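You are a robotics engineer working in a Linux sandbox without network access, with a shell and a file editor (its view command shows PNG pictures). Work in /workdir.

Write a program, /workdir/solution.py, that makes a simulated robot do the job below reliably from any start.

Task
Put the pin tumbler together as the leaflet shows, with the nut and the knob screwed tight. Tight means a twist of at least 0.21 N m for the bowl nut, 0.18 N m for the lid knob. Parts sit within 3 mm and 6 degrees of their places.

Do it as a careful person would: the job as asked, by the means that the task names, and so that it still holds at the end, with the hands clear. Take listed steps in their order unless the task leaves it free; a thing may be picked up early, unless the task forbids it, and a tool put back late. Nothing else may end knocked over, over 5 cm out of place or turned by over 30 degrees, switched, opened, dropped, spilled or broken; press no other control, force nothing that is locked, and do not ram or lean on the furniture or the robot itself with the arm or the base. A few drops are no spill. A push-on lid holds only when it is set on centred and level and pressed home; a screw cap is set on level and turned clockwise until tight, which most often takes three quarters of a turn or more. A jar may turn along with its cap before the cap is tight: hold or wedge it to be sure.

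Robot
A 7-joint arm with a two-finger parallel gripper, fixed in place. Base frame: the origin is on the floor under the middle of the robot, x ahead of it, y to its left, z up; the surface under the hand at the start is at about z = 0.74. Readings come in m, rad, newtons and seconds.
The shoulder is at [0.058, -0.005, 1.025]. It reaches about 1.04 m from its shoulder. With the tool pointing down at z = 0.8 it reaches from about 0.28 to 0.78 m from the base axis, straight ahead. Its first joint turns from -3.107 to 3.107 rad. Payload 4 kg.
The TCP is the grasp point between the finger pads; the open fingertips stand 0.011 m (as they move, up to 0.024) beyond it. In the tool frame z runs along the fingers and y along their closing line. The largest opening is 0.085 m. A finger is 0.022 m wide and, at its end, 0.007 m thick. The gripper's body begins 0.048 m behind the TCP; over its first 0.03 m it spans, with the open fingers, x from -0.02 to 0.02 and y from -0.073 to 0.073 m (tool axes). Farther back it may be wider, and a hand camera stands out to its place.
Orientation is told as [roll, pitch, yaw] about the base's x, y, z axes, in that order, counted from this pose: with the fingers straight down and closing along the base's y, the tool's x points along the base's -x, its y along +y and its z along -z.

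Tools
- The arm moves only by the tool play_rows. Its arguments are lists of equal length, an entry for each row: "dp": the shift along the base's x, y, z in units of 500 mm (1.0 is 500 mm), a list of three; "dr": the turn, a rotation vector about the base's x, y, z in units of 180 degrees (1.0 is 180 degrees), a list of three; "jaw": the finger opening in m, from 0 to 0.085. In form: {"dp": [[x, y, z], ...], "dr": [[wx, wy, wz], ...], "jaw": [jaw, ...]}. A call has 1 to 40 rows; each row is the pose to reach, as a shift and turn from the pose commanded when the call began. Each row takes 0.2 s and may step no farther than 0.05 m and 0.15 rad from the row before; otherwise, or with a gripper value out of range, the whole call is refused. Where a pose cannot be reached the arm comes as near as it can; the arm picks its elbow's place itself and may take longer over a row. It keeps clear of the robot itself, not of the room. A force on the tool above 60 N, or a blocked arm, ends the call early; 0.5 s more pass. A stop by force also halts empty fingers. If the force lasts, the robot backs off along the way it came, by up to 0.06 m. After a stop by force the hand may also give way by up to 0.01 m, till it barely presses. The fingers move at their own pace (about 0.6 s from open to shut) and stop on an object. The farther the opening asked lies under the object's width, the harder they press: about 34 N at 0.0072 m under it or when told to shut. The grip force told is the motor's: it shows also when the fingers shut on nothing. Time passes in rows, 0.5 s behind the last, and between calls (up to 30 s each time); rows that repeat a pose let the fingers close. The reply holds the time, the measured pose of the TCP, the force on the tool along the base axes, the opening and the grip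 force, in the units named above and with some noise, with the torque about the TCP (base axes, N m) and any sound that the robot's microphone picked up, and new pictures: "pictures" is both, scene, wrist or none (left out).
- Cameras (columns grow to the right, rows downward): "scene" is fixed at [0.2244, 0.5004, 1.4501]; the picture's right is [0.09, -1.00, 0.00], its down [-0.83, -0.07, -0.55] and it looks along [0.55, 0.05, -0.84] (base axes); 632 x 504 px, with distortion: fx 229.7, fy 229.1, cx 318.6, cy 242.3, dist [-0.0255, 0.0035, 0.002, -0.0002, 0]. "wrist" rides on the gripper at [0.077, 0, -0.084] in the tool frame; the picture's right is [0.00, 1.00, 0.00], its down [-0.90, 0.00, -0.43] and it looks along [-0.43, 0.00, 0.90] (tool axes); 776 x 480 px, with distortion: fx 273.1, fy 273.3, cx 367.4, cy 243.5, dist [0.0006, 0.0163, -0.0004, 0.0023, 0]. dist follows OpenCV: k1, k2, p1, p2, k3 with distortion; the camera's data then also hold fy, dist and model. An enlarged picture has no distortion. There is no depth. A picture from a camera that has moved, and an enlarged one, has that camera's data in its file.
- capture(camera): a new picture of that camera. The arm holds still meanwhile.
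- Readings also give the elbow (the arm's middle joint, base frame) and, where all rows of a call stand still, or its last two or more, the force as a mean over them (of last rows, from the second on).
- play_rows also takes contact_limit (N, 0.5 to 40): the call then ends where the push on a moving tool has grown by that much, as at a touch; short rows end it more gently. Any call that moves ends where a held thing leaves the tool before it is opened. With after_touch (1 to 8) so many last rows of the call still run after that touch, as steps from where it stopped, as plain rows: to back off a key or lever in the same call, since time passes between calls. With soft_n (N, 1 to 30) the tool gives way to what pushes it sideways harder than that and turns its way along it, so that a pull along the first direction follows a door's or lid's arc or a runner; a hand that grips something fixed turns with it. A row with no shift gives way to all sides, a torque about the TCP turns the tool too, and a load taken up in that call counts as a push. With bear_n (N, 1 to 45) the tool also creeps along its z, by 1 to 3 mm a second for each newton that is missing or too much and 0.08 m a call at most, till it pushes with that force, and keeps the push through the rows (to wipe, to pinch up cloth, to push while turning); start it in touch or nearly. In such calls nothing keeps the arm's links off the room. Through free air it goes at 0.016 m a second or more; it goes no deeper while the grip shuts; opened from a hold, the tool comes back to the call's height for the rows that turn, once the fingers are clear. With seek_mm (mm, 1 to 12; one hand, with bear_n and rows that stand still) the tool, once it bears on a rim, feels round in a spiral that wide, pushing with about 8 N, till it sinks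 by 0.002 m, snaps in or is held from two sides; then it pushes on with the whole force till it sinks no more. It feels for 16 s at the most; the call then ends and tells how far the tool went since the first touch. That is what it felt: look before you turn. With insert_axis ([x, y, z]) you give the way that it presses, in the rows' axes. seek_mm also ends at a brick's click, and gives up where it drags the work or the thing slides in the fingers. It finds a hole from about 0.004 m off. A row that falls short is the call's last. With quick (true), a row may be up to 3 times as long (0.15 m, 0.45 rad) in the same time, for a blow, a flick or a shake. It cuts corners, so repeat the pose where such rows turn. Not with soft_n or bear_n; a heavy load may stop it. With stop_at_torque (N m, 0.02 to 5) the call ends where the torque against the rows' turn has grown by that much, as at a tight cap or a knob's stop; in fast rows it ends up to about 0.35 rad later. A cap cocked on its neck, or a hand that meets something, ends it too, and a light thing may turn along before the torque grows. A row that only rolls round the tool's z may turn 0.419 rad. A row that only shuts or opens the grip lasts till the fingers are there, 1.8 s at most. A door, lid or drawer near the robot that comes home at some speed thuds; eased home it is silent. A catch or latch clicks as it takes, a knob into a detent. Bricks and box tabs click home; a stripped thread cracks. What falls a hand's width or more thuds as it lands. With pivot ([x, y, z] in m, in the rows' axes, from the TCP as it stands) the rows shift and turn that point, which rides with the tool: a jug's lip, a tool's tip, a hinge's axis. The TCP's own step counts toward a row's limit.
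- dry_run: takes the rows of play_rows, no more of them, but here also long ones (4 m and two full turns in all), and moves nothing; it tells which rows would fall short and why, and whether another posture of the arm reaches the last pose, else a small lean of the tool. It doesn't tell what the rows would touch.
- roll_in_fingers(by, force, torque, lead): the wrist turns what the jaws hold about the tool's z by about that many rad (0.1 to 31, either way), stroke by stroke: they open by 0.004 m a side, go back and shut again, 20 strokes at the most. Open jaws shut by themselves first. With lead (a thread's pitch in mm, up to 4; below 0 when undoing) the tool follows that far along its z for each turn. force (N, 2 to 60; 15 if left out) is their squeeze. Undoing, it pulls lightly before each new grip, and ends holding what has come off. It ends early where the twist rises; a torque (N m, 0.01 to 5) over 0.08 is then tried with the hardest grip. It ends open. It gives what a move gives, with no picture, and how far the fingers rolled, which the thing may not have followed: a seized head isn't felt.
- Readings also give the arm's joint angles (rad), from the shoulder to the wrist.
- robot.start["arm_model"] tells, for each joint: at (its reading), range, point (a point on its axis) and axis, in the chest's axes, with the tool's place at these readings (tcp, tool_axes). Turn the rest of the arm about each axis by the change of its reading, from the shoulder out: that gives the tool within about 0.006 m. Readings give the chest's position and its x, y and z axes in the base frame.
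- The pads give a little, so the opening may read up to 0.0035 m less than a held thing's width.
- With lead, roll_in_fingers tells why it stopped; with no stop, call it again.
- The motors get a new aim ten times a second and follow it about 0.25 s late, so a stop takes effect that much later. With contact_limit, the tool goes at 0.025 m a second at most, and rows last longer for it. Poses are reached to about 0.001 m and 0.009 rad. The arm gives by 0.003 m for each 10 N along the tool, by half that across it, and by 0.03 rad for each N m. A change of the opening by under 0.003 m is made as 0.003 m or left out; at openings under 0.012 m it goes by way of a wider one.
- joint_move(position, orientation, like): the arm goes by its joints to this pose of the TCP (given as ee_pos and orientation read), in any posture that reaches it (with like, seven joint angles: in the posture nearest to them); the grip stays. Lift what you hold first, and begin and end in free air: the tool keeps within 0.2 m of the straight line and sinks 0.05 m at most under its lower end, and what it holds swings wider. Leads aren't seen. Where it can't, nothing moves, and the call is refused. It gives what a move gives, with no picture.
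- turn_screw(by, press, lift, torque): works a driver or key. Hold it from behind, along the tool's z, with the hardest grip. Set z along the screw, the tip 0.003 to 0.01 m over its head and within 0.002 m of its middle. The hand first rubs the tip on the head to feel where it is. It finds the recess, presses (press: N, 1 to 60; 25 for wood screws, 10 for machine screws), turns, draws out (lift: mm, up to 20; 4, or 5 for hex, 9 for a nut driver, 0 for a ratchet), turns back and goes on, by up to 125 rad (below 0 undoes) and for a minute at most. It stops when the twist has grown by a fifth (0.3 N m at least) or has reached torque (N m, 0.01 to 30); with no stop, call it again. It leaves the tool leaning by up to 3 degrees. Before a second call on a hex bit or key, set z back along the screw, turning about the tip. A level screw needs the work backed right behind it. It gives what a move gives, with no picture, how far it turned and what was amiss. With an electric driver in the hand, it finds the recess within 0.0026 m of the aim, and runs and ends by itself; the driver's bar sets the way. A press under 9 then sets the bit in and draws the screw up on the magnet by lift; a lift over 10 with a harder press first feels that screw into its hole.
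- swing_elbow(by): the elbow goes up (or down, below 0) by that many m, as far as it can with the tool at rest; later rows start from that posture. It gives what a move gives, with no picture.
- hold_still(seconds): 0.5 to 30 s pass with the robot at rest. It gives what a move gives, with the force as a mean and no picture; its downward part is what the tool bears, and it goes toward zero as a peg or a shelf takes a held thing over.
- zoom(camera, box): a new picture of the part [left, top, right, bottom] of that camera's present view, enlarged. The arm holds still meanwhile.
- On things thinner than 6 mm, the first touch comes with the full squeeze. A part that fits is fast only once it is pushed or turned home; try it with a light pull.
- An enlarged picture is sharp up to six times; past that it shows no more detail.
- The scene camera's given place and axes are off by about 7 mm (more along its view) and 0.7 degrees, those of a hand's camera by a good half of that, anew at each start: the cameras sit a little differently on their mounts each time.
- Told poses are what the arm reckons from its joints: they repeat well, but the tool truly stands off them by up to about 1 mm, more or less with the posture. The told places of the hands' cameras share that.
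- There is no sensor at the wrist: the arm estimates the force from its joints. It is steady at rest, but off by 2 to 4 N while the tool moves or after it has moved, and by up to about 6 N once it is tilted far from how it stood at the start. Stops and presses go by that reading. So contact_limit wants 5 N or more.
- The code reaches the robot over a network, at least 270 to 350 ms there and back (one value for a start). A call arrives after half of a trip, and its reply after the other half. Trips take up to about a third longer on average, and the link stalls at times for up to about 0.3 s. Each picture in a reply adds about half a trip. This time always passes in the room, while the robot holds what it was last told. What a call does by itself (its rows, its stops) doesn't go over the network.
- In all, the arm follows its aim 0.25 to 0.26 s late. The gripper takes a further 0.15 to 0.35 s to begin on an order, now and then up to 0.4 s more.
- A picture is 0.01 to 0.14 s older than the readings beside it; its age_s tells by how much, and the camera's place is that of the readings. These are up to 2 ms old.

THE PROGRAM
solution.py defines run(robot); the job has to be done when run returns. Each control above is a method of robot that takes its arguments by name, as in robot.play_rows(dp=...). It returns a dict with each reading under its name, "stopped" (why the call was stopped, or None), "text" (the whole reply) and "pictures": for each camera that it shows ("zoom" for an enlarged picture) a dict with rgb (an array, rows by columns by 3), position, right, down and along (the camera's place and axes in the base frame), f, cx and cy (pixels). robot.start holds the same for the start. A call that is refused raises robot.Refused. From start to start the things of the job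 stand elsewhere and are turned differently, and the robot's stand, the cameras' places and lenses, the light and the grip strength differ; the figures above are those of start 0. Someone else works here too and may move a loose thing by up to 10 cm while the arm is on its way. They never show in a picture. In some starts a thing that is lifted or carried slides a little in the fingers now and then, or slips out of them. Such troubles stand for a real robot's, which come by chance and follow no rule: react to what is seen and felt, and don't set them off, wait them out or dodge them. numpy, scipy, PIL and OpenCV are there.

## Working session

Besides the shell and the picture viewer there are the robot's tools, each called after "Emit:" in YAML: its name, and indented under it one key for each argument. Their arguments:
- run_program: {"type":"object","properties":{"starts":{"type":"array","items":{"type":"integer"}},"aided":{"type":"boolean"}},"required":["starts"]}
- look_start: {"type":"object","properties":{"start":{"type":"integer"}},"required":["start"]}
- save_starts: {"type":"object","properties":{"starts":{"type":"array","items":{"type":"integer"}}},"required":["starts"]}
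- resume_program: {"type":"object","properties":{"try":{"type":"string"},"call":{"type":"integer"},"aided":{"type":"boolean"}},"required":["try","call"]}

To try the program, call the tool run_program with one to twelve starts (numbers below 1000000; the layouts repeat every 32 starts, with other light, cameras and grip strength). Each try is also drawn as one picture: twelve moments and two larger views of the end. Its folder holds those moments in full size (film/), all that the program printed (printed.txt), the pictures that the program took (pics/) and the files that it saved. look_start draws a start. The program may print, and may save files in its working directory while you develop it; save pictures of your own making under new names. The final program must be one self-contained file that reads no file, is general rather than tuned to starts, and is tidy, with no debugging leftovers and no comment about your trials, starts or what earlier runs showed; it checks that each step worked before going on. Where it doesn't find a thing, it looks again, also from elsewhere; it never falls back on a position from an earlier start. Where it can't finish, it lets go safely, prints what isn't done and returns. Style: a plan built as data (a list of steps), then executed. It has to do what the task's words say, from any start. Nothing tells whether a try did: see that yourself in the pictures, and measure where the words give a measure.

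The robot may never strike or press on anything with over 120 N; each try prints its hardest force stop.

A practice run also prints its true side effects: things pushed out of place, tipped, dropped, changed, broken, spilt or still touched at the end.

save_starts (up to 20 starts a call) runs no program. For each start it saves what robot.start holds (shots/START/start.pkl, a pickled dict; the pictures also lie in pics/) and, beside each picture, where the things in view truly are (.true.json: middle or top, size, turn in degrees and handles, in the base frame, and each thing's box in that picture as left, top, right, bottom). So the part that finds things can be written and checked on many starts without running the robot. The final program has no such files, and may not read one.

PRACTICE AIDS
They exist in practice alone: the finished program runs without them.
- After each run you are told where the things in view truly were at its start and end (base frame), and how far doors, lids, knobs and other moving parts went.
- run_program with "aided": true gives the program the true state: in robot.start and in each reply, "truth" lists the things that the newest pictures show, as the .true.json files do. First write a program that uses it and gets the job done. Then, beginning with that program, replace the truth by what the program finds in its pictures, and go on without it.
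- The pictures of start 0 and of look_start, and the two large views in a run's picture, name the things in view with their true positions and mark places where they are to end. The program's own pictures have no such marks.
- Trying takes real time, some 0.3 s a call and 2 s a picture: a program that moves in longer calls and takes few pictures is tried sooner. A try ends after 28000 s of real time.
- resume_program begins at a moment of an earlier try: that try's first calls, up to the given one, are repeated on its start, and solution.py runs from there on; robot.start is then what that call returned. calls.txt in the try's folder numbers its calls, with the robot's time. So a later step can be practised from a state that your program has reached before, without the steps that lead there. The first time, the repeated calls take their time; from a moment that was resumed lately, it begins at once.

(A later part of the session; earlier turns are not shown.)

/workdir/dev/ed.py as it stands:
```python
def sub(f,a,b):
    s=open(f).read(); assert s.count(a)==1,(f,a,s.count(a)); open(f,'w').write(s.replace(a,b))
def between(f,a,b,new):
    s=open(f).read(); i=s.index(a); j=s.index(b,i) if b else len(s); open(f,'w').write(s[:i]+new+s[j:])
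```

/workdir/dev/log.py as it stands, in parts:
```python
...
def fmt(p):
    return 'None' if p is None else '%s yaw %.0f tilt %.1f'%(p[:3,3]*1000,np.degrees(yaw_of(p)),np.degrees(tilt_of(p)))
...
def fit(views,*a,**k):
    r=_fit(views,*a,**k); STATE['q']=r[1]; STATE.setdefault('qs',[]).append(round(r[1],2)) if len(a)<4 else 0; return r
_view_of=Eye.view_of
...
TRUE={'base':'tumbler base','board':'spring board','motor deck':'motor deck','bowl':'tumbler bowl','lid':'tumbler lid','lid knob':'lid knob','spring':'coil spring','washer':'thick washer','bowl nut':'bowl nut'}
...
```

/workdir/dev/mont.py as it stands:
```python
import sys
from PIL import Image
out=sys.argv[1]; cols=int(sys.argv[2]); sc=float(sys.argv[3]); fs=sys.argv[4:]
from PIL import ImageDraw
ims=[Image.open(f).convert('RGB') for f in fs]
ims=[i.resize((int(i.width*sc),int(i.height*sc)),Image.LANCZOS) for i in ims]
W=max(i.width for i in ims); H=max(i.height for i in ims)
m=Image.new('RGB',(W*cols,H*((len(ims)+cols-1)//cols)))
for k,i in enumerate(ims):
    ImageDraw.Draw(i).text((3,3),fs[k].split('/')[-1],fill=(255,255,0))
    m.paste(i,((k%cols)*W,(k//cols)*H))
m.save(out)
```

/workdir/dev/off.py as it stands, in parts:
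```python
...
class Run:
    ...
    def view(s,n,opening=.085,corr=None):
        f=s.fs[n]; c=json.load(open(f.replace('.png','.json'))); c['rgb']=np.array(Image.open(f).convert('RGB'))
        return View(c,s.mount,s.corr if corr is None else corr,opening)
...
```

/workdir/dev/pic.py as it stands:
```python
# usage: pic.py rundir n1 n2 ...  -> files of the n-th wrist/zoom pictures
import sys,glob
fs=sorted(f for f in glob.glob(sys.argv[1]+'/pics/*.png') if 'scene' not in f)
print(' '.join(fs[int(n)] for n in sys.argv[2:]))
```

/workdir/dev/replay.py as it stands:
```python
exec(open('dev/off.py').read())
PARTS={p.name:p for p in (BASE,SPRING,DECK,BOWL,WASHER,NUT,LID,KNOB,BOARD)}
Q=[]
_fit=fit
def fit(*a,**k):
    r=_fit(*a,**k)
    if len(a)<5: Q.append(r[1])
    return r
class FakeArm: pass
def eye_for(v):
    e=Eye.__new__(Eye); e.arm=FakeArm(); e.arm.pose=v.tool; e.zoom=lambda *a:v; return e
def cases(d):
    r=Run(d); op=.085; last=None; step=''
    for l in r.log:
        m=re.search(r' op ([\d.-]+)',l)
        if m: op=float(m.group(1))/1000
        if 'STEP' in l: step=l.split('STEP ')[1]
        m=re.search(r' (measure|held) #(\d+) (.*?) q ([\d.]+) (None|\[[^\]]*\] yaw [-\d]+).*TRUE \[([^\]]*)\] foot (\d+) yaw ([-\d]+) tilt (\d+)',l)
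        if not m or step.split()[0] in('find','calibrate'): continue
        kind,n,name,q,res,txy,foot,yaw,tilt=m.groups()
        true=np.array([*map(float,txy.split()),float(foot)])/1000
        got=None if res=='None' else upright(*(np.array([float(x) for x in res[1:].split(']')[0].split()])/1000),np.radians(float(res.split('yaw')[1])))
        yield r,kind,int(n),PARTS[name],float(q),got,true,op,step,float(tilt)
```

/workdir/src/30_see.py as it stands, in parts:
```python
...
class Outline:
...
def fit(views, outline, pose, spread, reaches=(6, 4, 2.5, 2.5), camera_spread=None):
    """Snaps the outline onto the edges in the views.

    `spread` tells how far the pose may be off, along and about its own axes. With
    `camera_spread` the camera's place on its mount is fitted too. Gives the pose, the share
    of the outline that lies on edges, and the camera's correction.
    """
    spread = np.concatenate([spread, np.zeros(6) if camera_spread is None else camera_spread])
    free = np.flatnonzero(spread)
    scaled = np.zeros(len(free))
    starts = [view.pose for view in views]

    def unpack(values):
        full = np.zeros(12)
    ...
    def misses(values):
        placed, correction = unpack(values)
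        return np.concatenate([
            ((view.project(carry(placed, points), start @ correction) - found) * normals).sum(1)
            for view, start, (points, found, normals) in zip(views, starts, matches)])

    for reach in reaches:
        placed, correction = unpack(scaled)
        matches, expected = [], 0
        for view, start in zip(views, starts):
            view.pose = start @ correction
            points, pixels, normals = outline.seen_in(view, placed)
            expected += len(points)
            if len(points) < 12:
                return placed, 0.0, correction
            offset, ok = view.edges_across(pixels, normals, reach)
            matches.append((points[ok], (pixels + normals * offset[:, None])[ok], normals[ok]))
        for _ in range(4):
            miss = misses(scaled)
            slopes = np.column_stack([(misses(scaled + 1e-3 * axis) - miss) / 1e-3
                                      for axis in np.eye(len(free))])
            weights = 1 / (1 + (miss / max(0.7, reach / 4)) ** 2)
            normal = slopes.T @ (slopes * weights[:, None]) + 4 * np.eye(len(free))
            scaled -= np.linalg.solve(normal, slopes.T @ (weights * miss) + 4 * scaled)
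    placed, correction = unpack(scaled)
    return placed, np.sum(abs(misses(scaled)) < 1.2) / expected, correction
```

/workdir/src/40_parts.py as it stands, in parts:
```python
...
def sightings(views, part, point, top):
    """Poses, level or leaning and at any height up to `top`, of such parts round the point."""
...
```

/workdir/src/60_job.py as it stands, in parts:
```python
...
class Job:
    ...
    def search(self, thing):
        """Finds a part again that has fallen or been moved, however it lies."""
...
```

Emit:
run_program:
  starts: [1,6,7,13]
  aided: true

```text
start 1: the program ran to its end; ended at 405 s after 176 calls; force stops 0; side effects: none; picture: runs/017_start1/film.png
truly, at the start (base frame, m): coil spring middle [0.458, 0.219, 0.767], turned -49.0 degrees; coil spring middle [0.484, 0.188, 0.767], turned -49.0 degrees; coil spring middle [0.511, 0.158, 0.767], turned -49.0 degrees; coil spring middle [0.537, 0.128, 0.767], turned -49.0 degrees; motor deck middle [0.238, 0.517, 0.815], turned -24.0 degrees; tumbler bowl middle [0.316, 0.743, 0.782], turned -131.0 degrees; thick washer middle [0.566, 0.094, 0.756], turned -49.0 degrees; tumbler lid middle [0.689, 0.359, 0.751], turned -62.0 degrees; bowl nut middle [0.609, 0.045, 0.753], turned -49.0 degrees; lid knob middle [0.593, 0.183, 0.75], turned -115.0 degrees; spring board middle [0.54, 0.124, 0.749], turned -49.0 degrees
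truly, at the end (base frame, m): coil spring middle [0.467, 0.491, 0.799], turned 36.0 degrees; coil spring middle [0.545, 0.302, 0.75], turned 37.0 degrees; coil spring middle [0.511, 0.158, 0.767], turned -49.0 degrees; coil spring middle [0.537, 0.128, 0.767], turned -49.0 degrees; motor deck middle [0.238, 0.517, 0.815], turned -24.0 degrees; tumbler bowl middle [0.316, 0.743, 0.782], turned -131.0 degrees; thick washer middle [0.566, 0.094, 0.756], turned -49.0 degrees; tumbler lid middle [0.689, 0.359, 0.751], turned -62.0 degrees; bowl nut middle [0.609, 0.045, 0.753], turned -49.0 degrees; lid knob middle [0.593, 0.183, 0.75], turned -115.0 degrees; spring board middle [0.54, 0.124, 0.749], turned -49.0 degrees
put spring 1: the spring has slipped out of the fingers
put spring 2: the spring has slipped out of the fingers
put spring 2: the fingers do not get round the spring
put spring 2: the fingers do not get round the spring
put spring 2: the spring does not show where it should be
put spring 2: the fingers do not get round the spring
Not done: put spring 2, put spring 3, put spring 4, put motor deck, put bowl, put washer, put nut, tighten nut, put lid, put lid knob, tighten lid knob

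start 6: the program crashed; ended at 1714 s after 419 calls; force stops 0; side effects: none; picture: runs/017_start6/film.png
truly, at the start (base frame, m): coil spring middle [0.527, 0.202, 0.767], turned -46.0 degrees; coil spring middle [0.555, 0.174, 0.767], turned -46.0 degrees; coil spring middle [0.583, 0.145, 0.767], turned -46.0 degrees; coil spring middle [0.611, 0.117, 0.767], turned -46.0 degrees; motor deck middle [0.26, 0.462, 0.815], turned -115.0 degrees; tumbler bowl middle [0.388, 0.626, 0.782], turned -42.0 degrees; thick washer middle [0.643, 0.084, 0.756], turned -46.0 degrees; tumbler lid middle [0.734, 0.32, 0.751], turned 138.0 degrees; bowl nut middle [0.688, 0.038, 0.753], turned -46.0 degrees; lid knob middle [0.876, 0.18, 0.75], turned 107.0 degrees; tumbler base middle [0.544, 0.446, 0.771], turned -45.0 degrees
truly, at the end (base frame, m): coil spring middle [0.604, 0.446, 0.809], turned -41.0 degrees; coil spring middle [0.544, 0.386, 0.809], turned -35.0 degrees; motor deck middle [0.544, 0.445, 0.875], turned -135.0 degrees; tumbler bowl middle [0.439, 0.523, 0.823], turned -68.0 degrees; thick washer middle [0.643, 0.084, 0.756], turned -46.0 degrees; tumbler lid middle [0.734, 0.32, 0.751], turned 138.0 degrees; bowl nut middle [0.688, 0.038, 0.753], turned -46.0 degrees; lid knob middle [0.876, 0.18, 0.75], turned 107.0 degrees; spring board middle [0.615, 0.113, 0.749], turned -46.0 degrees
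put spring 1: the spring has slipped out of the fingers
put spring 2: the spring has slipped out of the fingers
put spring 3: the spring has slipped out of the fingers
put spring 4: the spring has slipped out of the fingers
put motor deck: the motor deck has slipped out of the fingers
put bowl: the bowl has slipped out of the fingers
put bowl: the bowl is nowhere to be seen
put bowl: the bowl is nowhere to be seen
put bowl: the bowl is nowhere to be seen
put bowl: the bowl is nowhere to be seen
Traceback (most recent call last):
  File "solution.py", line 1528, in run
    _run0(Spy(robot)); say('END')
    ~~~~~^^^^^^^^^^^^
  File "solution.py", line 1434, in run
    attempt(job, PLAN[-1])
    ~~~~~~~^^^^^^^^^^^^^^^
  File "solution.py", line 1538, in attempt
    return _att2(job,step)
  File "solution.py", line 1487, in attempt
    STATE['job']=job; say('STEP',title(step)); return _attempt(job,step)
                                                      ~~~~~~~~^^^^^^^^^^
  File "solution.py", line 1423, in attempt
    action(job, *[job.things[name] for name in details[:1]], *details[1:])
    ~~~~~~^^^^^^^^^^^^^^^^^^^^^^^^^^^^^^^^^^^^^^^^^^^^^^^^^^^^^^^^^^^^^^^^
  File "solution.py", line 1382, in stand_clear
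    self.hover(self.lookout(SURVEY[0]))
    ~~~~~~~~~~^^^^^^^^^^^^^^^^^^^^^^^^^
  File "solution.py", line 1048, in hover
    self.travel(goal, jaw)
    ~~~~~~~~~~~^^^^^^^^^^^
  File "solution.py", line 1045, in travel
    self.go(*route[1:], pace=0.8 if self.load else 1.0)
    ~~~~~~~^^^^^^^^^^^^^^^^^^^^^^^^^^^^^^^^^^^^^^^^^^^^
  File "solution.py", line 1011, in go
    stopped = self.arm.follow(*goals, **options)["stopped"]
              ~~~~~~~~~~~~~~~^^^^^^^^^^^^^^^^^^^
  File "solution.py", line 228, in follow
    if self.play(*zip(*steps), **options)["stopped"]:
       ~~~~~~~~~^^^^^^^^^^^^^^^^^^^^^^^^^
  File "solution.py", line 209, in play
    return self.note(reply, stepped(self.aim, shifts[-1], turns[-1]))
           ~~~~~~~~~^^^^^^^^^^^^^^^^^^^^^^^^^^^^^^^^^^^^^^^^^^^^^^^^^
  File "solution.py", line 1452, in note
    if reply['time_s']>STATE.get('cap',1300): raise SystemError('time cap')
                                              ^^^^^^^^^^^^^^^^^^^^^^^^^^^^^
SystemError: time cap

start 7: the program ran to its end; ended at 297 s after 105 calls; force stops 0; side effects: none; picture: runs/017_start7/film.png
truly, at the start (base frame, m): coil spring middle [0.545, 0.131, 0.767], turned -51.0 degrees; coil spring middle [0.57, 0.1, 0.767], turned -51.0 degrees; coil spring middle [0.595, 0.069, 0.767], turned -51.0 degrees; coil spring middle [0.621, 0.038, 0.767], turned -51.0 degrees; motor deck middle [0.315, 0.401, 0.815], turned -135.0 degrees; tumbler bowl middle [0.443, 0.555, 0.782], turned -45.0 degrees; thick washer middle [0.649, 0.003, 0.756], turned -51.0 degrees; tumbler lid middle [0.789, 0.188, 0.751], turned -162.0 degrees; bowl nut middle [0.69, -0.047, 0.753], turned -51.0 degrees; lid knob middle [0.917, 0.056, 0.75], turned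 162.0 degrees; tumbler base middle [0.58, 0.339, 0.771], turned -45.0 degrees
truly, at the end (base frame, m): coil spring middle [0.611, 0.237, 0.75], turned -86.0 degrees; coil spring middle [0.684, 0.359, 0.75], turned 94.0 degrees; coil spring middle [0.595, 0.069, 0.767], turned -51.0 degrees; coil spring middle [0.621, 0.038, 0.767], turned -51.0 degrees; motor deck middle [0.315, 0.401, 0.815], turned -135.0 degrees; tumbler bowl middle [0.443, 0.555, 0.782], turned -45.0 degrees; thick washer middle [0.649, 0.003, 0.756], turned -51.0 degrees; tumbler lid middle [0.789, 0.188, 0.751], turned -162.0 degrees; bowl nut middle [0.69, -0.047, 0.753], turned -51.0 degrees; lid knob middle [0.917, 0.056, 0.75], turned 162.0 degrees; spring board middle [0.624, 0.034, 0.749], turned -51.0 degrees; tumbler base middle [0.58, 0.339, 0.771], turned -45.0 degrees
put spring 1: the spring has slipped out of the fingers
put spring 1: the spring does not show where it should be
put spring 1: the fingers do not get round the spring
put spring 1: the fingers do not get round the spring
put spring 1: the fingers do not get round the spring
Not done: put spring 1, put spring 2, put spring 3, put spring 4, put motor deck, put bowl, put washer, put nut, tighten nut, put lid, put lid knob, tighten lid knob

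start 13: the program ran to its end; ended at 251 s after 85 calls; force stops 0; side effects: none; picture: runs/017_start13/film.png
truly, at the start (base frame, m): coil spring middle [0.534, 0.204, 0.767], turned -44.0 degrees; coil spring middle [0.563, 0.176, 0.767], turned -44.0 degrees; coil spring middle [0.592, 0.149, 0.767], turned -44.0 degrees; coil spring middle [0.621, 0.121, 0.767], turned -44.0 degrees; motor deck middle [0.327, 0.496, 0.815], turned 179.0 degrees; tumbler bowl middle [0.524, 0.796, 0.782], turned 64.0 degrees; thick washer middle [0.653, 0.09, 0.756], turned -44.0 degrees; tumbler lid middle [0.749, 0.263, 0.751], turned -11.0 degrees; bowl nut middle [0.7, 0.045, 0.753], turned -44.0 degrees; lid knob middle [0.824, 0.082, 0.75], turned -52.0 degrees; spring board middle [0.624, 0.118, 0.749], turned -44.0 degrees; tumbler base middle [0.58, 0.41, 0.771], turned -45.0 degrees
truly, at the end (base frame, m): coil spring middle [0.542, 0.226, 0.767], turned 7.0 degrees; coil spring middle [0.563, 0.176, 0.767], turned -44.0 degrees; coil spring middle [0.592, 0.148, 0.767], turned -44.0 degrees; coil spring middle [0.621, 0.121, 0.767], turned -44.0 degrees; motor deck middle [0.327, 0.496, 0.815], turned 179.0 degrees; tumbler bowl middle [0.524, 0.796, 0.782], turned 64.0 degrees; thick washer middle [0.654, 0.09, 0.756], turned -44.0 degrees; tumbler lid middle [0.734, 0.202, 0.751], turned -12.0 degrees; bowl nut middle [0.701, 0.045, 0.753], turned -44.0 degrees; lid knob middle [0.824, 0.082, 0.75], turned -52.0 degrees; spring board middle [0.625, 0.117, 0.749], turned -44.0 degrees; tumbler base middle [0.58, 0.41, 0.771], turned -45.0 degrees
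put spring 1: the spring has slipped out of the fingers
put spring 1: the fingers have missed the spring
put spring 1: the fingers do not get round the spring
put spring 1: the fingers have missed the spring
put spring 1: the spring has slipped out of the fingers
Not done: put spring 1, put spring 2, put spring 3, put spring 4, put motor deck, put bowl, put washer, put nut, tighten nut, put lid, put lid knob, tighten lid knob
```

```bash
cd /workdir; for s in 1 7 13; do echo == $s; grep -E "STEP put|TROUBLE|SEARCH|DROP|MOVED" runs/017_start$s/log.txt | cut -c1-250; done
```

```text
== 1
  60.9 STEP put spring 1
  74.2 DROP at row 3 of 17
  76.5 TROUBLE the spring has slipped out of the fingers
  86.6  SEARCH #18 spring at [468.9 252.7 740. ] q [np.float64(0.98), np.float64(1.0), np.float64(1.0), np.float64(0.69), np.float64(0.41), np.float64(0.47), np.float64(0.37), np.float64(0.37), np.float64(1.0), np.float64(0.69)] [474.8 274.7 740. ] y
 118.6 STEP put spring 2
 133.4 DROP at row 10 of 19
 137.1 TROUBLE the spring has slipped out of the fingers
 145.8  SEARCH #30 spring at [476.9 371.  740. ] q [np.float64(0.93), np.float64(0.69), np.float64(0.4), np.float64(0.46), np.float64(0.44), np.float64(0.52), np.float64(0.44), np.float64(0.51), np.float64(0.71)] [561.4 448.6 772.6] yaw -0 tilt 26.8 
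 163.5 TROUBLE the fingers do not get round the spring
 174.5  SEARCH #34 spring at [561.4 448.6 772.6] q [np.float64(0.9), np.float64(0.68), np.float64(0.5), np.float64(0.4), np.float64(0.4), np.float64(0.42), np.float64(0.32), np.float64(0.39), np.float64(0.67)] [527.  471.7 767.2] yaw 0 tilt 27.3 TRUE
 191.8 TROUBLE the fingers do not get round the spring
 202.4  SEARCH #38 spring at [527.  471.7 767.2] q [np.float64(1.0), np.float64(0.59), np.float64(0.49), np.float64(0.51), np.float64(0.54), np.float64(0.32), 0.0, np.float64(0.4)] None TRUE [533 446] foot 790 yaw -24 tilt 0 cpu 60
 238.4  SEARCH #40 spring at [605.2 394.3 767.2] q [np.float64(0.79), np.float64(0.49), np.float64(0.6), np.float64(0.56), np.float64(0.52), np.float64(0.53), np.float64(0.34), np.float64(0.47), np.float64(0.8), np.float64(0.62)] [533.8 459.  792.6] 
 308.9 TROUBLE the spring does not show where it should be
 315.2 TROUBLE the tumbler does not show where it stood
 320.9  SEARCH #60 spring at [470.8 502.5 791.5] q [np.float64(0.52), np.float64(0.54), np.float64(0.52), np.float64(0.45), np.float64(0.56), np.float64(0.41), np.float64(0.53), np.float64(0.26)] [453.  481.6 805.5] yaw 52 tilt 90.0 TRUE [466 498] fo
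 383.8  SEARCH #62 spring at [464.4 496.3 792.9] q [np.float64(0.52), np.float64(0.44), np.float64(0.63), np.float64(0.51), np.float64(0.58), np.float64(0.49), np.float64(0.37), np.float64(0.51), np.float64(0.64)] [474.1 385.9 742.6] yaw 0 tilt 0.0 T
 400.0 TROUBLE the fingers do not get round the spring
== 7
  60.3 STEP put spring 1
  73.5 DROP at row 7 of 16
  76.5 TROUBLE the spring has slipped out of the fingers
  85.2  SEARCH #18 spring at [580.4 224.2 740. ] q [np.float64(0.69), np.float64(0.51), np.float64(0.4), np.float64(0.37), np.float64(0.5), np.float64(0.41), np.float64(0.37), np.float64(0.51), np.float64(0.68)] [567.8 113.7 749.7] yaw 1 tilt 22.7 TR
 143.1 TROUBLE the spring does not show where it should be
 154.8  SEARCH #31 spring at [643.5 341.  789.7] q [np.float64(0.39), np.float64(0.45), np.float64(0.43), np.float64(0.6), np.float64(0.55), np.float64(0.33), np.float64(0.2), np.float64(0.55), np.float64(0.58)] [672.5 359.  749.5] yaw 0 tilt 90.0 TR
 192.5 TROUBLE the fingers do not get round the spring
 204.0  SEARCH #34 spring at [672.5 359.  749.5] q [np.float64(0.47), np.float64(0.51), np.float64(0.5), np.float64(0.45), np.float64(0.35), 0.0, np.float64(0.35), 0.0] [659.5 359.  749.5] yaw 0 tilt 90.0 TRUE [684 359] foot 736 yaw 94 tilt 90 cpu 45
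 241.3 TROUBLE the fingers do not get round the spring
 252.7  SEARCH #37 spring at [659.5 359.  749.5] q [np.float64(0.42), np.float64(0.43), np.float64(0.42), np.float64(0.35), np.float64(0.43), 0.0, np.float64(0.36), np.float64(0.43)] [670.7 356.2 749.5] yaw 9 tilt 90.0 TRUE [684 359] foot 736 yaw 94 
 290.6 TROUBLE the fingers do not get round the spring
== 13
  66.4 STEP put spring 1
  80.0 DROP at row 1 of 18
  81.8 TROUBLE the spring has slipped out of the fingers
  92.3  SEARCH #19 spring at [534.  203.8 740. ] q [np.float64(1.0), np.float64(0.99), np.float64(0.99), np.float64(0.32), np.float64(0.63), np.float64(0.31), np.float64(0.4), np.float64(0.49), np.float64(0.61)] [573.7 148.9 795.4] yaw 0 tilt 27.6 TR
 110.2 TROUBLE the fingers have missed the spring
 122.5  SEARCH #23 spring at [573.7 148.9 795.4] q [np.float64(0.99), np.float64(0.99), np.float64(0.99), np.float64(0.46), np.float64(0.38), np.float64(0.44), np.float64(0.38), np.float64(0.43)] [545.8 230.1 749.5] yaw 69 tilt 90.0 TRUE [550 242] fo
 160.7 TROUBLE the fingers do not get round the spring
 165.6 MOVED tumbler lid [0.749, 0.263, 0.751] -11.0 -> [0.734, 0.202, 0.751] -12.0 tilt 0
 172.3  SEARCH #26 spring at [545.8 230.1 749.5] q [np.float64(1.0), np.float64(0.98), np.float64(0.97), np.float64(0.54), np.float64(0.4), np.float64(0.44), np.float64(0.49), np.float64(0.63), np.float64(0.6)] [543.4 223.2 795.7] yaw 0 tilt 23.6 TRU
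 190.7 TROUBLE the fingers have missed the spring
 202.2  SEARCH #30 spring at [543.4 223.2 795.7] q [np.float64(1.0), np.float64(0.97), np.float64(0.97), np.float64(0.41), np.float64(0.33), np.float64(0.45), np.float64(0.34), np.float64(0.5)] [545.2 219.7 753.5] yaw 77 tilt 90.0 TRUE [550 242] foot
 245.7 TROUBLE the spring has slipped out of the fingers
```

```bash
cd /workdir; for s in 6; do echo == $s; grep -E "STEP put|TROUBLE|SEARCH|DROP|MOVED" runs/017_start$s/log.txt | cut -c1-230 | head -42; done
```

```text
== 6
  66.4 STEP put spring 1
  79.5 DROP at row 7 of 18
  82.5 TROUBLE the spring has slipped out of the fingers
  91.6  SEARCH #19 spring at [541.2 289.3 740. ] q [np.float64(0.74), np.float64(0.73), np.float64(0.44), np.float64(0.54), np.float64(0.37), np.float64(0.58), np.float64(0.34), np.float64(0.55), np.float64(0.73)] [548.9 340.5 740
 123.8 STEP put spring 2
 139.0 DROP at row 13 of 19
 143.2 TROUBLE the spring has slipped out of the fingers
 151.6  SEARCH #31 spring at [527.8 423.2 740. ] q [np.float64(0.68), np.float64(0.7), np.float64(0.63), np.float64(0.48), np.float64(0.44), np.float64(0.61), np.float64(0.56), np.float64(0.38), np.float64(0.7), np.float64(0.63), 
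 188.3 STEP put spring 3
 202.2 DROP at row 4 of 5
 205.3 TROUBLE the spring has slipped out of the fingers
 217.1  SEARCH #43 spring at [582.8 145.8 740. ] q [np.float64(0.77), np.float64(0.75), np.float64(0.36), np.float64(0.3), np.float64(0.39), np.float64(0.34), np.float64(0.48), np.float64(0.45), np.float64(0.78)] [583.5 146.3 748.
 252.9 STEP put spring 4
 267.6 DROP at row 2 of 16
 269.8 TROUBLE the spring has slipped out of the fingers
 281.0  SEARCH #55 spring at [600.9 155.4 740. ] q [np.float64(0.8), np.float64(0.43), np.float64(0.48), np.float64(0.4), np.float64(0.47), np.float64(0.34), np.float64(0.48), np.float64(0.4), np.float64(0.79)] [599.7 168.2 748. ]
 308.4 STEP put motor deck
 320.2 DROP at row 5 of 6
 323.7 TROUBLE the motor deck has slipped out of the fingers
 326.3 MOVED motor deck [0.26, 0.462, 0.815] -115.0 -> [0.262, 0.468, 0.815] -111.0 tilt 0
 333.6  SEARCH #67 motor deck at [259.6 462.4 740. ] q [np.float64(0.96), np.float64(0.39), np.float64(0.12), np.float64(0.28), np.float64(0.13), np.float64(0.14), np.float64(0.18), np.float64(0.12), np.float64(0.96)] [261.8 468.2
 378.1 STEP put bowl
 390.2 MOVED tumbler bowl [0.388, 0.626, 0.782] -42.0 -> [0.386, 0.622, 0.782] -39.0 tilt 0
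 393.5 DROP at row 6 of 11
 396.3 TROUBLE the bowl has slipped out of the fingers
 398.6 MOVED tumbler bowl [0.386, 0.622, 0.782] -39.0 -> [0.439, 0.523, 0.823] -68.0 tilt 56
 403.7  SEARCH #78 bowl at [495.2 498.9 740. ] q [np.float64(0.29), np.float64(0.32), np.float64(0.17), np.float64(0.51), np.float64(0.11), np.float64(0.2), np.float64(0.12), np.float64(0.08)] None TRUE [439 523] foot 711 yaw -68 
 439.8  SEARCH #80 bowl at [578.1 426.6 740. ] q [np.float64(0.29), np.float64(0.26), 0.0, np.float64(0.13), np.float64(0.15), 0.0, np.float64(0.14), np.float64(0.11)] None TRUE [439 523] foot 711 yaw -68 tilt 56 cpu 49
 474.1  SEARCH #82 bowl at [412.3 571.2 740. ] q [np.float64(0.34), np.float64(0.24), np.float64(0.14), np.float64(0.1), np.float64(0.14), np.float64(0.26), np.float64(0.13), np.float64(0.11)] None TRUE [439 523] foot 711 yaw -68 
 505.3  SEARCH #84 bowl at [422.9 416.  740. ] q [np.float64(0.3), np.float64(0.25), 0.0, np.float64(0.15), np.float64(0.11), np.float64(0.26), np.float64(0.15)] None TRUE [439 523] foot 711 yaw -68 tilt 56 cpu 46
 541.8  SEARCH #86 bowl at [567.5 581.8 740. ] q [np.float64(0.28), np.float64(0.33), np.float64(0.24), np.float64(0.3), np.float64(0.14), np.float64(0.12), np.float64(0.16)] None TRUE [439 523] foot 711 yaw -68 tilt 56 cpu 25
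 574.9  SEARCH #89 bowl at [429.7 529.6 740. ] q [np.float64(0.31), np.float64(0.28), np.float64(0.14), np.float64(0.18), np.float64(0.13), np.float64(0.13), np.float64(0.14), np.float64(0.1)] None TRUE [439 523] foot 711 yaw -68 
 627.5  SEARCH #95 bowl at [398.5 537.1 740. ] q [np.float64(0.32), np.float64(0.18), np.float64(0.12), np.float64(0.15), np.float64(0.16), np.float64(0.14), np.float64(0.12), np.float64(0.11)] None TRUE [439 523] foot 711 yaw -68
 666.5  SEARCH #99 bowl at [432.7 556.1 740. ] q [np.float64(0.31), np.float64(0.25), np.float64(0.17), np.float64(0.14), np.float64(0.17), np.float64(0.15)] None TRUE [439 523] foot 711 yaw -68 tilt 56 cpu 25
 700.4  SEARCH #102 bowl at [427.  526.4 740. ] q [np.float64(0.32), np.float64(0.24), np.float64(0.17), np.float64(0.2), np.float64(0.09), np.float64(0.16), np.float64(0.1), np.float64(0.1)] None TRUE [439 523] foot 711 yaw -68 t
 700.4 TROUBLE the bowl is nowhere to be seen
 734.2  SEARCH #105 bowl at [495.2 498.9 740. ] q [np.float64(0.24), np.float64(0.28), 0.0, np.float64(0.11), np.float64(0.14), np.float64(0.12), np.float64(0.14), np.float64(0.09)] None TRUE [439 523] foot 711 yaw -68 tilt 56 cpu
 770.1  SEARCH #107 bowl at [578.1 426.6 740. ] q [np.float64(0.31), np.float64(0.25), 0.0, np.float64(0.13), np.float64(0.18), np.float64(0.1), np.float64(0.14)] None TRUE [439 523] foot 711 yaw -68 tilt 56 cpu 48
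 804.6  SEARCH #109 bowl at [412.3 571.2 740. ] q [np.float64(0.33), np.float64(0.25), np.float64(0.12), np.float64(0.16), np.float64(0.14), np.float64(0.12), np.float64(0.11), np.float64(0.11)] None TRUE [439 523] foot 711 yaw -6
 833.8  SEARCH #111 bowl at [422.9 416.  740. ] q [np.float64(0.3), np.float64(0.3), np.float64(0.18), np.float64(0.18), np.float64(0.16), np.float64(0.23), np.float64(0.15)] None TRUE [439 523] foot 711 yaw -68 tilt 56 cpu 46
 870.3  SEARCH #113 bowl at [567.5 581.8 740. ] q [np.float64(0.28), np.float64(0.31), np.float64(0.26), np.float64(0.12), np.float64(0.12), np.float64(0.13)] None TRUE [439 523] foot 711 yaw -68 tilt 56 cpu 25
 902.9  SEARCH #116 bowl at [429.8 529.3 740. ] q [np.float64(0.31), np.float64(0.22), np.float64(0.13), np.float64(0.2), np.float64(0.11), np.float64(0.14), np.float64(0.18), np.float64(0.11)] None TRUE [439 523] foot 711 yaw -68
```

```bash
cd /workdir; sed -i "s/STATE.setdefault('qs',\[\]).append(round(r\[1\],2))/STATE.setdefault('qs',[]).append(round(float(r[1]),2))/" dev/log.py; for s in 1 7 13 6; do echo == $s; grep -E "SEARCH" runs/017_start$s/log.txt | sed -e 's/q \[[^]]*\]//' | cut -c1-200 | head -8; done; python dev/mont.py pics/a.png 4 0.48 $(python dev/pic.py runs/017_start1 29 30 33 34) $(python dev/pic.py runs/017_start7 17 18 30 31) $(python dev/pic.py runs/017_start13 18 19 22 23)  $(python dev/pic.py runs/017_start6 30 31 77 78)
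```

```text
== 1
  86.6  SEARCH #18 spring at [468.9 252.7 740. ]  [474.8 274.7 740. ] yaw 0 tilt 0.0 TRUE [475 275] foot 740 yaw -36 tilt 0 cpu 5
 145.8  SEARCH #30 spring at [476.9 371.  740. ]  [561.4 448.6 772.6] yaw -0 tilt 26.8 TRUE [533 446] foot 790 yaw -24 tilt 0 cpu 9
 174.5  SEARCH #34 spring at [561.4 448.6 772.6]  [527.  471.7 767.2] yaw 0 tilt 27.3 TRUE [533 446] foot 790 yaw -24 tilt 0 cpu 9
 202.4  SEARCH #38 spring at [527.  471.7 767.2]  None TRUE [533 446] foot 790 yaw -24 tilt 0 cpu 60
 238.4  SEARCH #40 spring at [605.2 394.3 767.2]  [533.8 459.  792.6] yaw -0 tilt 21.0 TRUE [533 446] foot 790 yaw -24 tilt 0 cpu 8
 320.9  SEARCH #60 spring at [470.8 502.5 791.5]  [453.  481.6 805.5] yaw 52 tilt 90.0 TRUE [466 498] foot 788 yaw -50 tilt 53 cpu 59
 383.8  SEARCH #62 spring at [464.4 496.3 792.9]  [474.1 385.9 742.6] yaw 0 tilt 0.0 TRUE [545 302] foot 739 yaw 37 tilt 90 cpu 9
== 7
  85.2  SEARCH #18 spring at [580.4 224.2 740. ]  [567.8 113.7 749.7] yaw 1 tilt 22.7 TRUE [570 100] foot 748 yaw -51 tilt 0 cpu 6
 154.8  SEARCH #31 spring at [643.5 341.  789.7]  [672.5 359.  749.5] yaw 0 tilt 90.0 TRUE [684 359] foot 736 yaw 94 tilt 90 cpu 44
 204.0  SEARCH #34 spring at [672.5 359.  749.5]  [659.5 359.  749.5] yaw 0 tilt 90.0 TRUE [684 359] foot 736 yaw 94 tilt 90 cpu 45
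 252.7  SEARCH #37 spring at [659.5 359.  749.5]  [670.7 356.2 749.5] yaw 9 tilt 90.0 TRUE [684 359] foot 736 yaw 94 tilt 90 cpu 44
== 13
  92.3  SEARCH #19 spring at [534.  203.8 740. ]  [573.7 148.9 795.4] yaw 0 tilt 27.6 TRUE [592 149] foot 748 yaw -44 tilt 0 cpu 5
 122.5  SEARCH #23 spring at [573.7 148.9 795.4]  [545.8 230.1 749.5] yaw 69 tilt 90.0 TRUE [550 242] foot 739 yaw -17 tilt 108 cpu 36
 172.3  SEARCH #26 spring at [545.8 230.1 749.5]  [543.4 223.2 795.7] yaw 0 tilt 23.6 TRUE [550 242] foot 739 yaw -17 tilt 108 cpu 7
 202.2  SEARCH #30 spring at [543.4 223.2 795.7]  [545.2 219.7 753.5] yaw 77 tilt 90.0 TRUE [550 242] foot 739 yaw -17 tilt 108 cpu 40
== 6
  91.6  SEARCH #19 spring at [541.2 289.3 740. ]  [548.9 340.5 740. ] yaw 0 tilt 0.0 TRUE [549 340] foot 740 yaw 10 tilt 0 cpu 6
 151.6  SEARCH #31 spring at [527.8 423.2 740. ]  [515.4 436.8 789.4] yaw 0 tilt 0.0 TRUE [516 437] foot 790 yaw 34 tilt 0 cpu 9
 217.1  SEARCH #43 spring at [582.8 145.8 740. ]  [583.5 146.3 748. ] yaw 0 tilt 0.0 TRUE [584 146] foot 748 yaw -44 tilt 0 cpu 5
 281.0  SEARCH #55 spring at [600.9 155.4 740. ]  [599.7 168.2 748. ] yaw 0 tilt 0.0 TRUE [600 168] foot 748 yaw -29 tilt 0 cpu 3
 333.6  SEARCH #67 motor deck at [259.6 462.4 740. ]  [261.8 468.2 740. ] yaw 24 tilt 0.0 TRUE [262 468] foot 740 yaw -111 tilt 0 cpu 16
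 403.7  SEARCH #78 bowl at [495.2 498.9 740. ]  None TRUE [439 523] foot 711 yaw -68 tilt 56 cpu 47
 439.8  SEARCH #80 bowl at [578.1 426.6 740. ]  None TRUE [439 523] foot 711 yaw -68 tilt 56 cpu 49
 474.1  SEARCH #82 bowl at [412.3 571.2 740. ]  None TRUE [439 523] foot 711 yaw -68 tilt 56 cpu 25
```

View /workdir/pics/a.png

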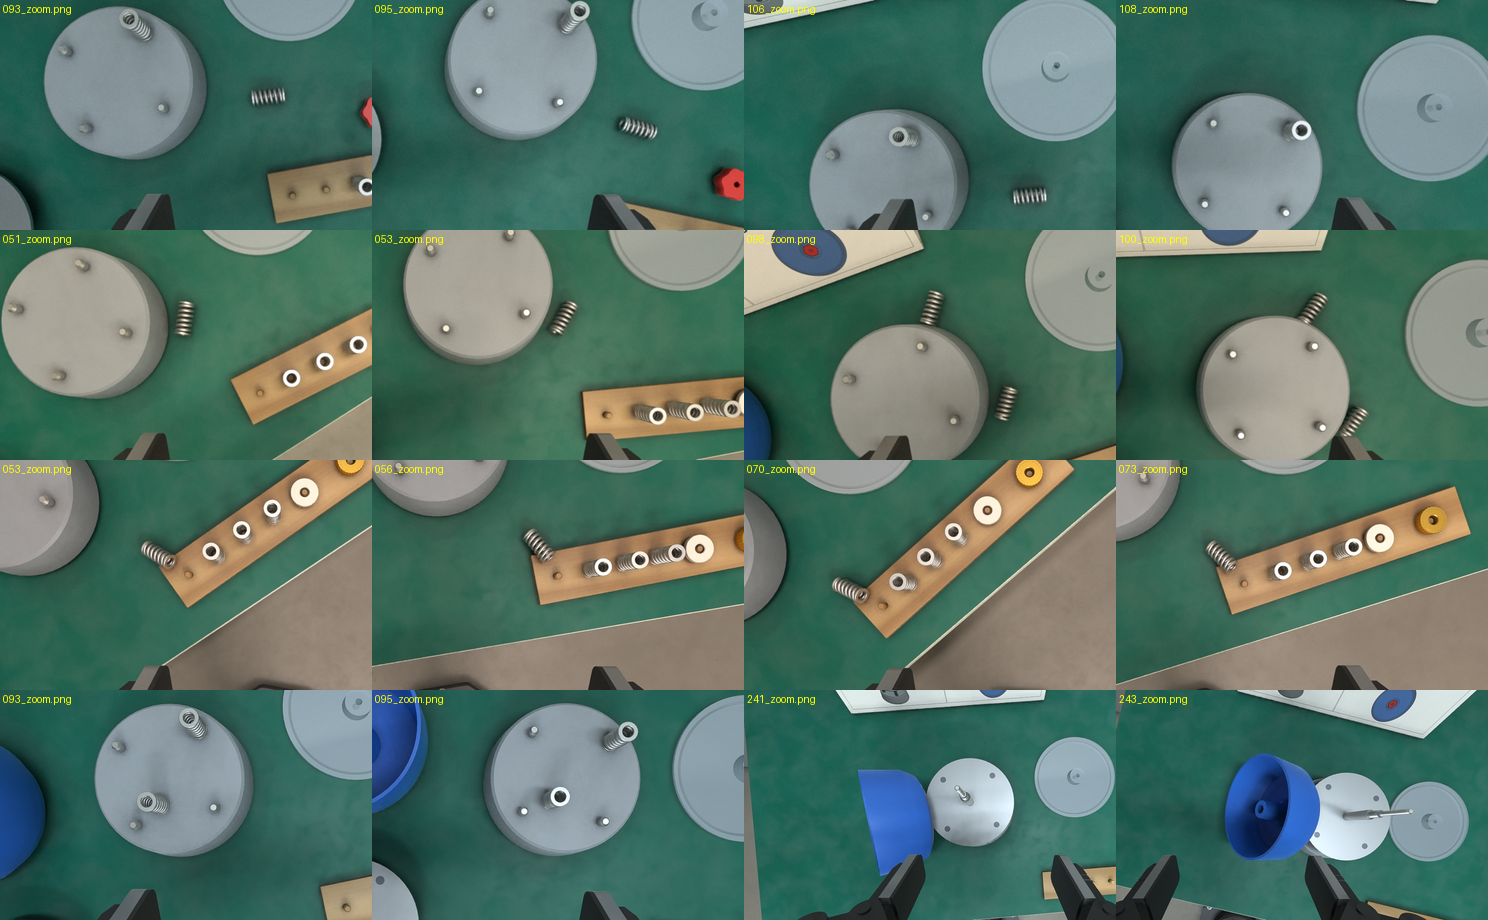

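```bash
cd /workdir; ls runs/017_start1/pics | head -8; python - <<'E'
exec(open('dev/ed.py').read())
f='src/30_see.py'
sub(f,'''    `camera_spread` the camera's place on its mount is fitted too. Gives the pose, the share
    of the outline that lies on edges, and the camera's correction.''','''    `camera_spread` the camera's place on its mount is fitted too. Gives the pose, the share
    of the outline that lies on edges in the worst view, and the camera's correction.''')
sub(f,'''        matches, expected = [], 0
''','''        matches, expected = [], []
''')
sub(f,'''            expected += len(points)
''','''            expected.append(len(points))
''')
sub(f,'''    return placed, np.sum(abs(misses(scaled)) < 1.2) / expected, correction''','''    ends = np.cumsum([len(points) for points, _, _ in matches])[:-1]
    hits = [np.sum(abs(miss) < 1.2) for miss in np.split(misses(scaled), ends)]
    return placed, min(np.divide(hits, expected)), correction''')
E
cat > dev/s3.py <<'E'
exec(open('dev/replay.py').read())
import sys
GOOD_FIT=.3
for d in sys.argv[1:]:
    r=Run(d)
    for l in r.log:
        m=re.search(r'SEARCH #(\d+) (.*?) at \[([^\]]*)\].*(TRUE.*) cpu',l)
        if not m or m.group(2)!='spring': continue
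        n=int(m.group(1)); part=PARTS[m.group(2)]; pt=np.array([float(x) for x in m.group(3).split()])/1000
        views=[r.view(n-1),r.view(n)]; print(d,n,part.name,m.group(4))
        for p in sightings(views,part,pt,.84):
            if Q[-1]>.42: print('     ',fmt(p),'q %.2f'%Q[-1])
E
(python dev/s3.py runs/017_start1 runs/017_start6 > /tmp/a.txt &  python dev/s3.py runs/017_start7 runs/017_start13 > /tmp/b.txt; wait); cat /tmp/a.txt /tmp/b.txt
```

```text
000_scene.json
000_scene.png
000_wrist.json
000_wrist.png
004_wrist.json
004_wrist.png
006_wrist.json
006_wrist.png
runs/017_start1 18 spring TRUE [475 275] foot 740 yaw -36 tilt 0
      [512.02 157.92 748.  ] yaw 0.0 tilt 0.0 q 0.95
      [483.36 187.97 748.  ] yaw 0.0 tilt 0.0 q 1.00
      [474.29 274.73 740.  ] yaw 0.0 tilt 0.0 q 1.00
      [537.29 142.1  749.49] yaw -0.1 tilt 22.4 q 0.62
      [469.75 202.11 783.27] yaw 0.0 tilt 5.7 q 0.45
      [519.19 132.47 833.64] yaw 0.0 tilt 0.0 q 0.44
runs/017_start1 30 spring TRUE [533 446] foot 790 yaw -24 tilt 0
      [532.89 447.87 789.93] yaw 0.0 tilt 0.0 q 0.88
      [561.23 448.33 772.5 ] yaw -0.1 tilt 26.6 q 0.48
      [518.46 473.53 776.73] yaw 0.2 tilt 36.2 q 0.42
      [532.96 310.58 740.  ] yaw 0.0 tilt 0.0 q 0.47
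runs/017_start1 34 spring TRUE [533 446] foot 790 yaw -24 tilt 0
      [546.39 446.15 791.81] yaw 0.0 tilt 20.8 q 0.45
      [527.   471.75 767.21] yaw 0.3 tilt 27.3 q 0.52
      [473.03 502.85 756.67] yaw 0.0 tilt 0.0 q 0.47
runs/017_start1 38 spring TRUE [533 446] foot 790 yaw -24 tilt 0
      [532.93 446.03 789.52] yaw 0.0 tilt 0.0 q 1.00
      [545.33 427.15 763.66] yaw 0.3 tilt 22.3 q 0.50
      [545.89 475.26 746.18] yaw 0.2 tilt 36.3 q 0.52
runs/017_start1 40 spring TRUE [533 446] foot 790 yaw -24 tilt 0
      [533.17 445.07 790.04] yaw 0.0 tilt 0.0 q 0.88
      [523.66 461.72 763.34] yaw 0.0 tilt 4.3 q 0.51
      [544.06 289.   742.99] yaw -0.5 tilt 21.9 q 0.57
      [529.41 324.88 769.37] yaw 0.2 tilt 35.8 q 0.44
      [498.45 477.72 837.67] yaw 1.2 tilt 38.5 q 0.49
      [539.49 472.31 748.  ] yaw 0.0 tilt 0.0 q 0.46
runs/017_start1 60 spring TRUE [466 498] foot 788 yaw -50 tilt 53
      [413.04 448.11 754.  ] yaw 0.0 tilt 0.0 q 0.46
      [535.52 446.9  748.  ] yaw 0.0 tilt 0.0 q 0.43
      [473.79 521.89 788.3 ] yaw -0.3 tilt 26.4 q 0.48
      [461.2  492.46 769.04] yaw 0.0 tilt 0.0 q 0.56
      [444.79 519.04 745.74] yaw -0.1 tilt 37.2 q 0.53
runs/017_start1 62 spring TRUE [545 302] foot 739 yaw 37 tilt 90
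      [531.24 446.64 754.  ] yaw 0.0 tilt 0.0 q 0.46
      [474.41 386.36 742.73] yaw 0.0 tilt 0.0 q 0.61
      [475.37 488.88 752.98] yaw 0.6 tilt 33.2 q 0.44
      [453.58 521.96 764.45] yaw 0.4 tilt 25.2 q 0.46
runs/017_start6 19 spring TRUE [549 340] foot 740 yaw 10 tilt 0
      [514.29 215.88 743.19] yaw 0.5 tilt 32.5 q 0.49
runs/017_start6 31 spring TRUE [516 437] foot 790 yaw 34 tilt 0
      [632.04 443.02 772.2 ] yaw -0.4 tilt 26.1 q 0.43
      [542.62 388.26 754.  ] yaw 0.0 tilt 0.0 q 0.43
      [540.54 417.54 762.59] yaw -0.9 tilt 39.2 q 0.60
runs/017_start6 43 spring TRUE [584 146] foot 748 yaw -44 tilt 0
      [582.92 146.42 748.  ] yaw 0.0 tilt 0.0 q 0.59
      [610.05 116.29 748.  ] yaw 0.0 tilt 0.0 q 0.47
runs/017_start6 55 spring TRUE [600 168] foot 748 yaw -29 tilt 0
      [600.6  168.79 748.  ] yaw 0.0 tilt 0.0 q 0.60
runs/017_start7 18 spring TRUE [570 100] foot 748 yaw -51 tilt 0
      [567.8  113.71 749.67] yaw 1.0 tilt 22.7 q 0.53
      [520.72 341.84 748.  ] yaw 0.0 tilt 0.0 q 0.46
      [640.3  341.85 748.  ] yaw 0.0 tilt 0.0 q 0.44
      [577.03 249.99 813.52] yaw 0.0 tilt 3.8 q 0.48
runs/017_start7 31 spring TRUE [684 359] foot 736 yaw 94 tilt 90
      [640.62 341.4  754.  ] yaw 0.0 tilt 0.0 q 0.43
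      [614.34 230.28 742.78] yaw -0.3 tilt 33.6 q 0.45
runs/017_start7 34 spring TRUE [684 359] foot 736 yaw 94 tilt 90
      [579.82 417.21 750.73] yaw 0.0 tilt 26.4 q 0.44
      [579.47 264.24 765.41] yaw -0.3 tilt 27.5 q 0.47
runs/017_start7 37 spring TRUE [684 359] foot 736 yaw 94 tilt 90
runs/017_start13 19 spring TRUE [592 149] foot 748 yaw -44 tilt 0
      [563.23 176.28 748.  ] yaw 0.0 tilt 0.0 q 1.00
      [621.28 121.25 748.  ] yaw 0.0 tilt 0.0 q 0.99
      [592.27 149.17 748.  ] yaw 0.0 tilt 0.0 q 0.99
      [573.69 149.14 795.27] yaw 0.1 tilt 27.2 q 0.52
      [557.2  210.85 820.85] yaw -0.8 tilt 34.9 q 0.57
runs/017_start13 23 spring TRUE [550 242] foot 739 yaw -17 tilt 108
      [563.46 176.27 748.  ] yaw 0.0 tilt 0.0 q 0.99
      [621.12 120.9  748.  ] yaw 0.0 tilt 0.0 q 0.97
      [593.07 148.46 748.  ] yaw 0.0 tilt 0.0 q 0.99
      [587.43 130.54 792.67] yaw 0.0 tilt 7.1 q 0.45
runs/017_start13 26 spring TRUE [550 242] foot 739 yaw -17 tilt 108
      [563.37 177.13 748.  ] yaw 0.0 tilt 0.0 q 1.00
      [593.71 148.57 748.  ] yaw 0.0 tilt 0.0 q 0.96
      [622.07 120.64 748.  ] yaw 0.0 tilt 0.0 q 0.93
      [579.72 347.99 763.75] yaw 0.0 tilt 4.6 q 0.44
      [543.87 201.73 814.16] yaw 0.0 tilt 0.0 q 0.56
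runs/017_start13 30 spring TRUE [550 242] foot 739 yaw -17 tilt 108
      [563.05 176.4  748.  ] yaw 0.0 tilt 0.0 q 1.00
      [592.65 149.93 748.  ] yaw 0.0 tilt 0.0 q 0.94
      [621.59 120.87 748.  ] yaw 0.0 tilt 0.0 q 0.93
      [541.3  198.09 815.38] yaw 0.0 tilt 0.0 q 0.47
      [604.76 135.9  826.06] yaw -0.6 tilt 25.7 q 0.44
```

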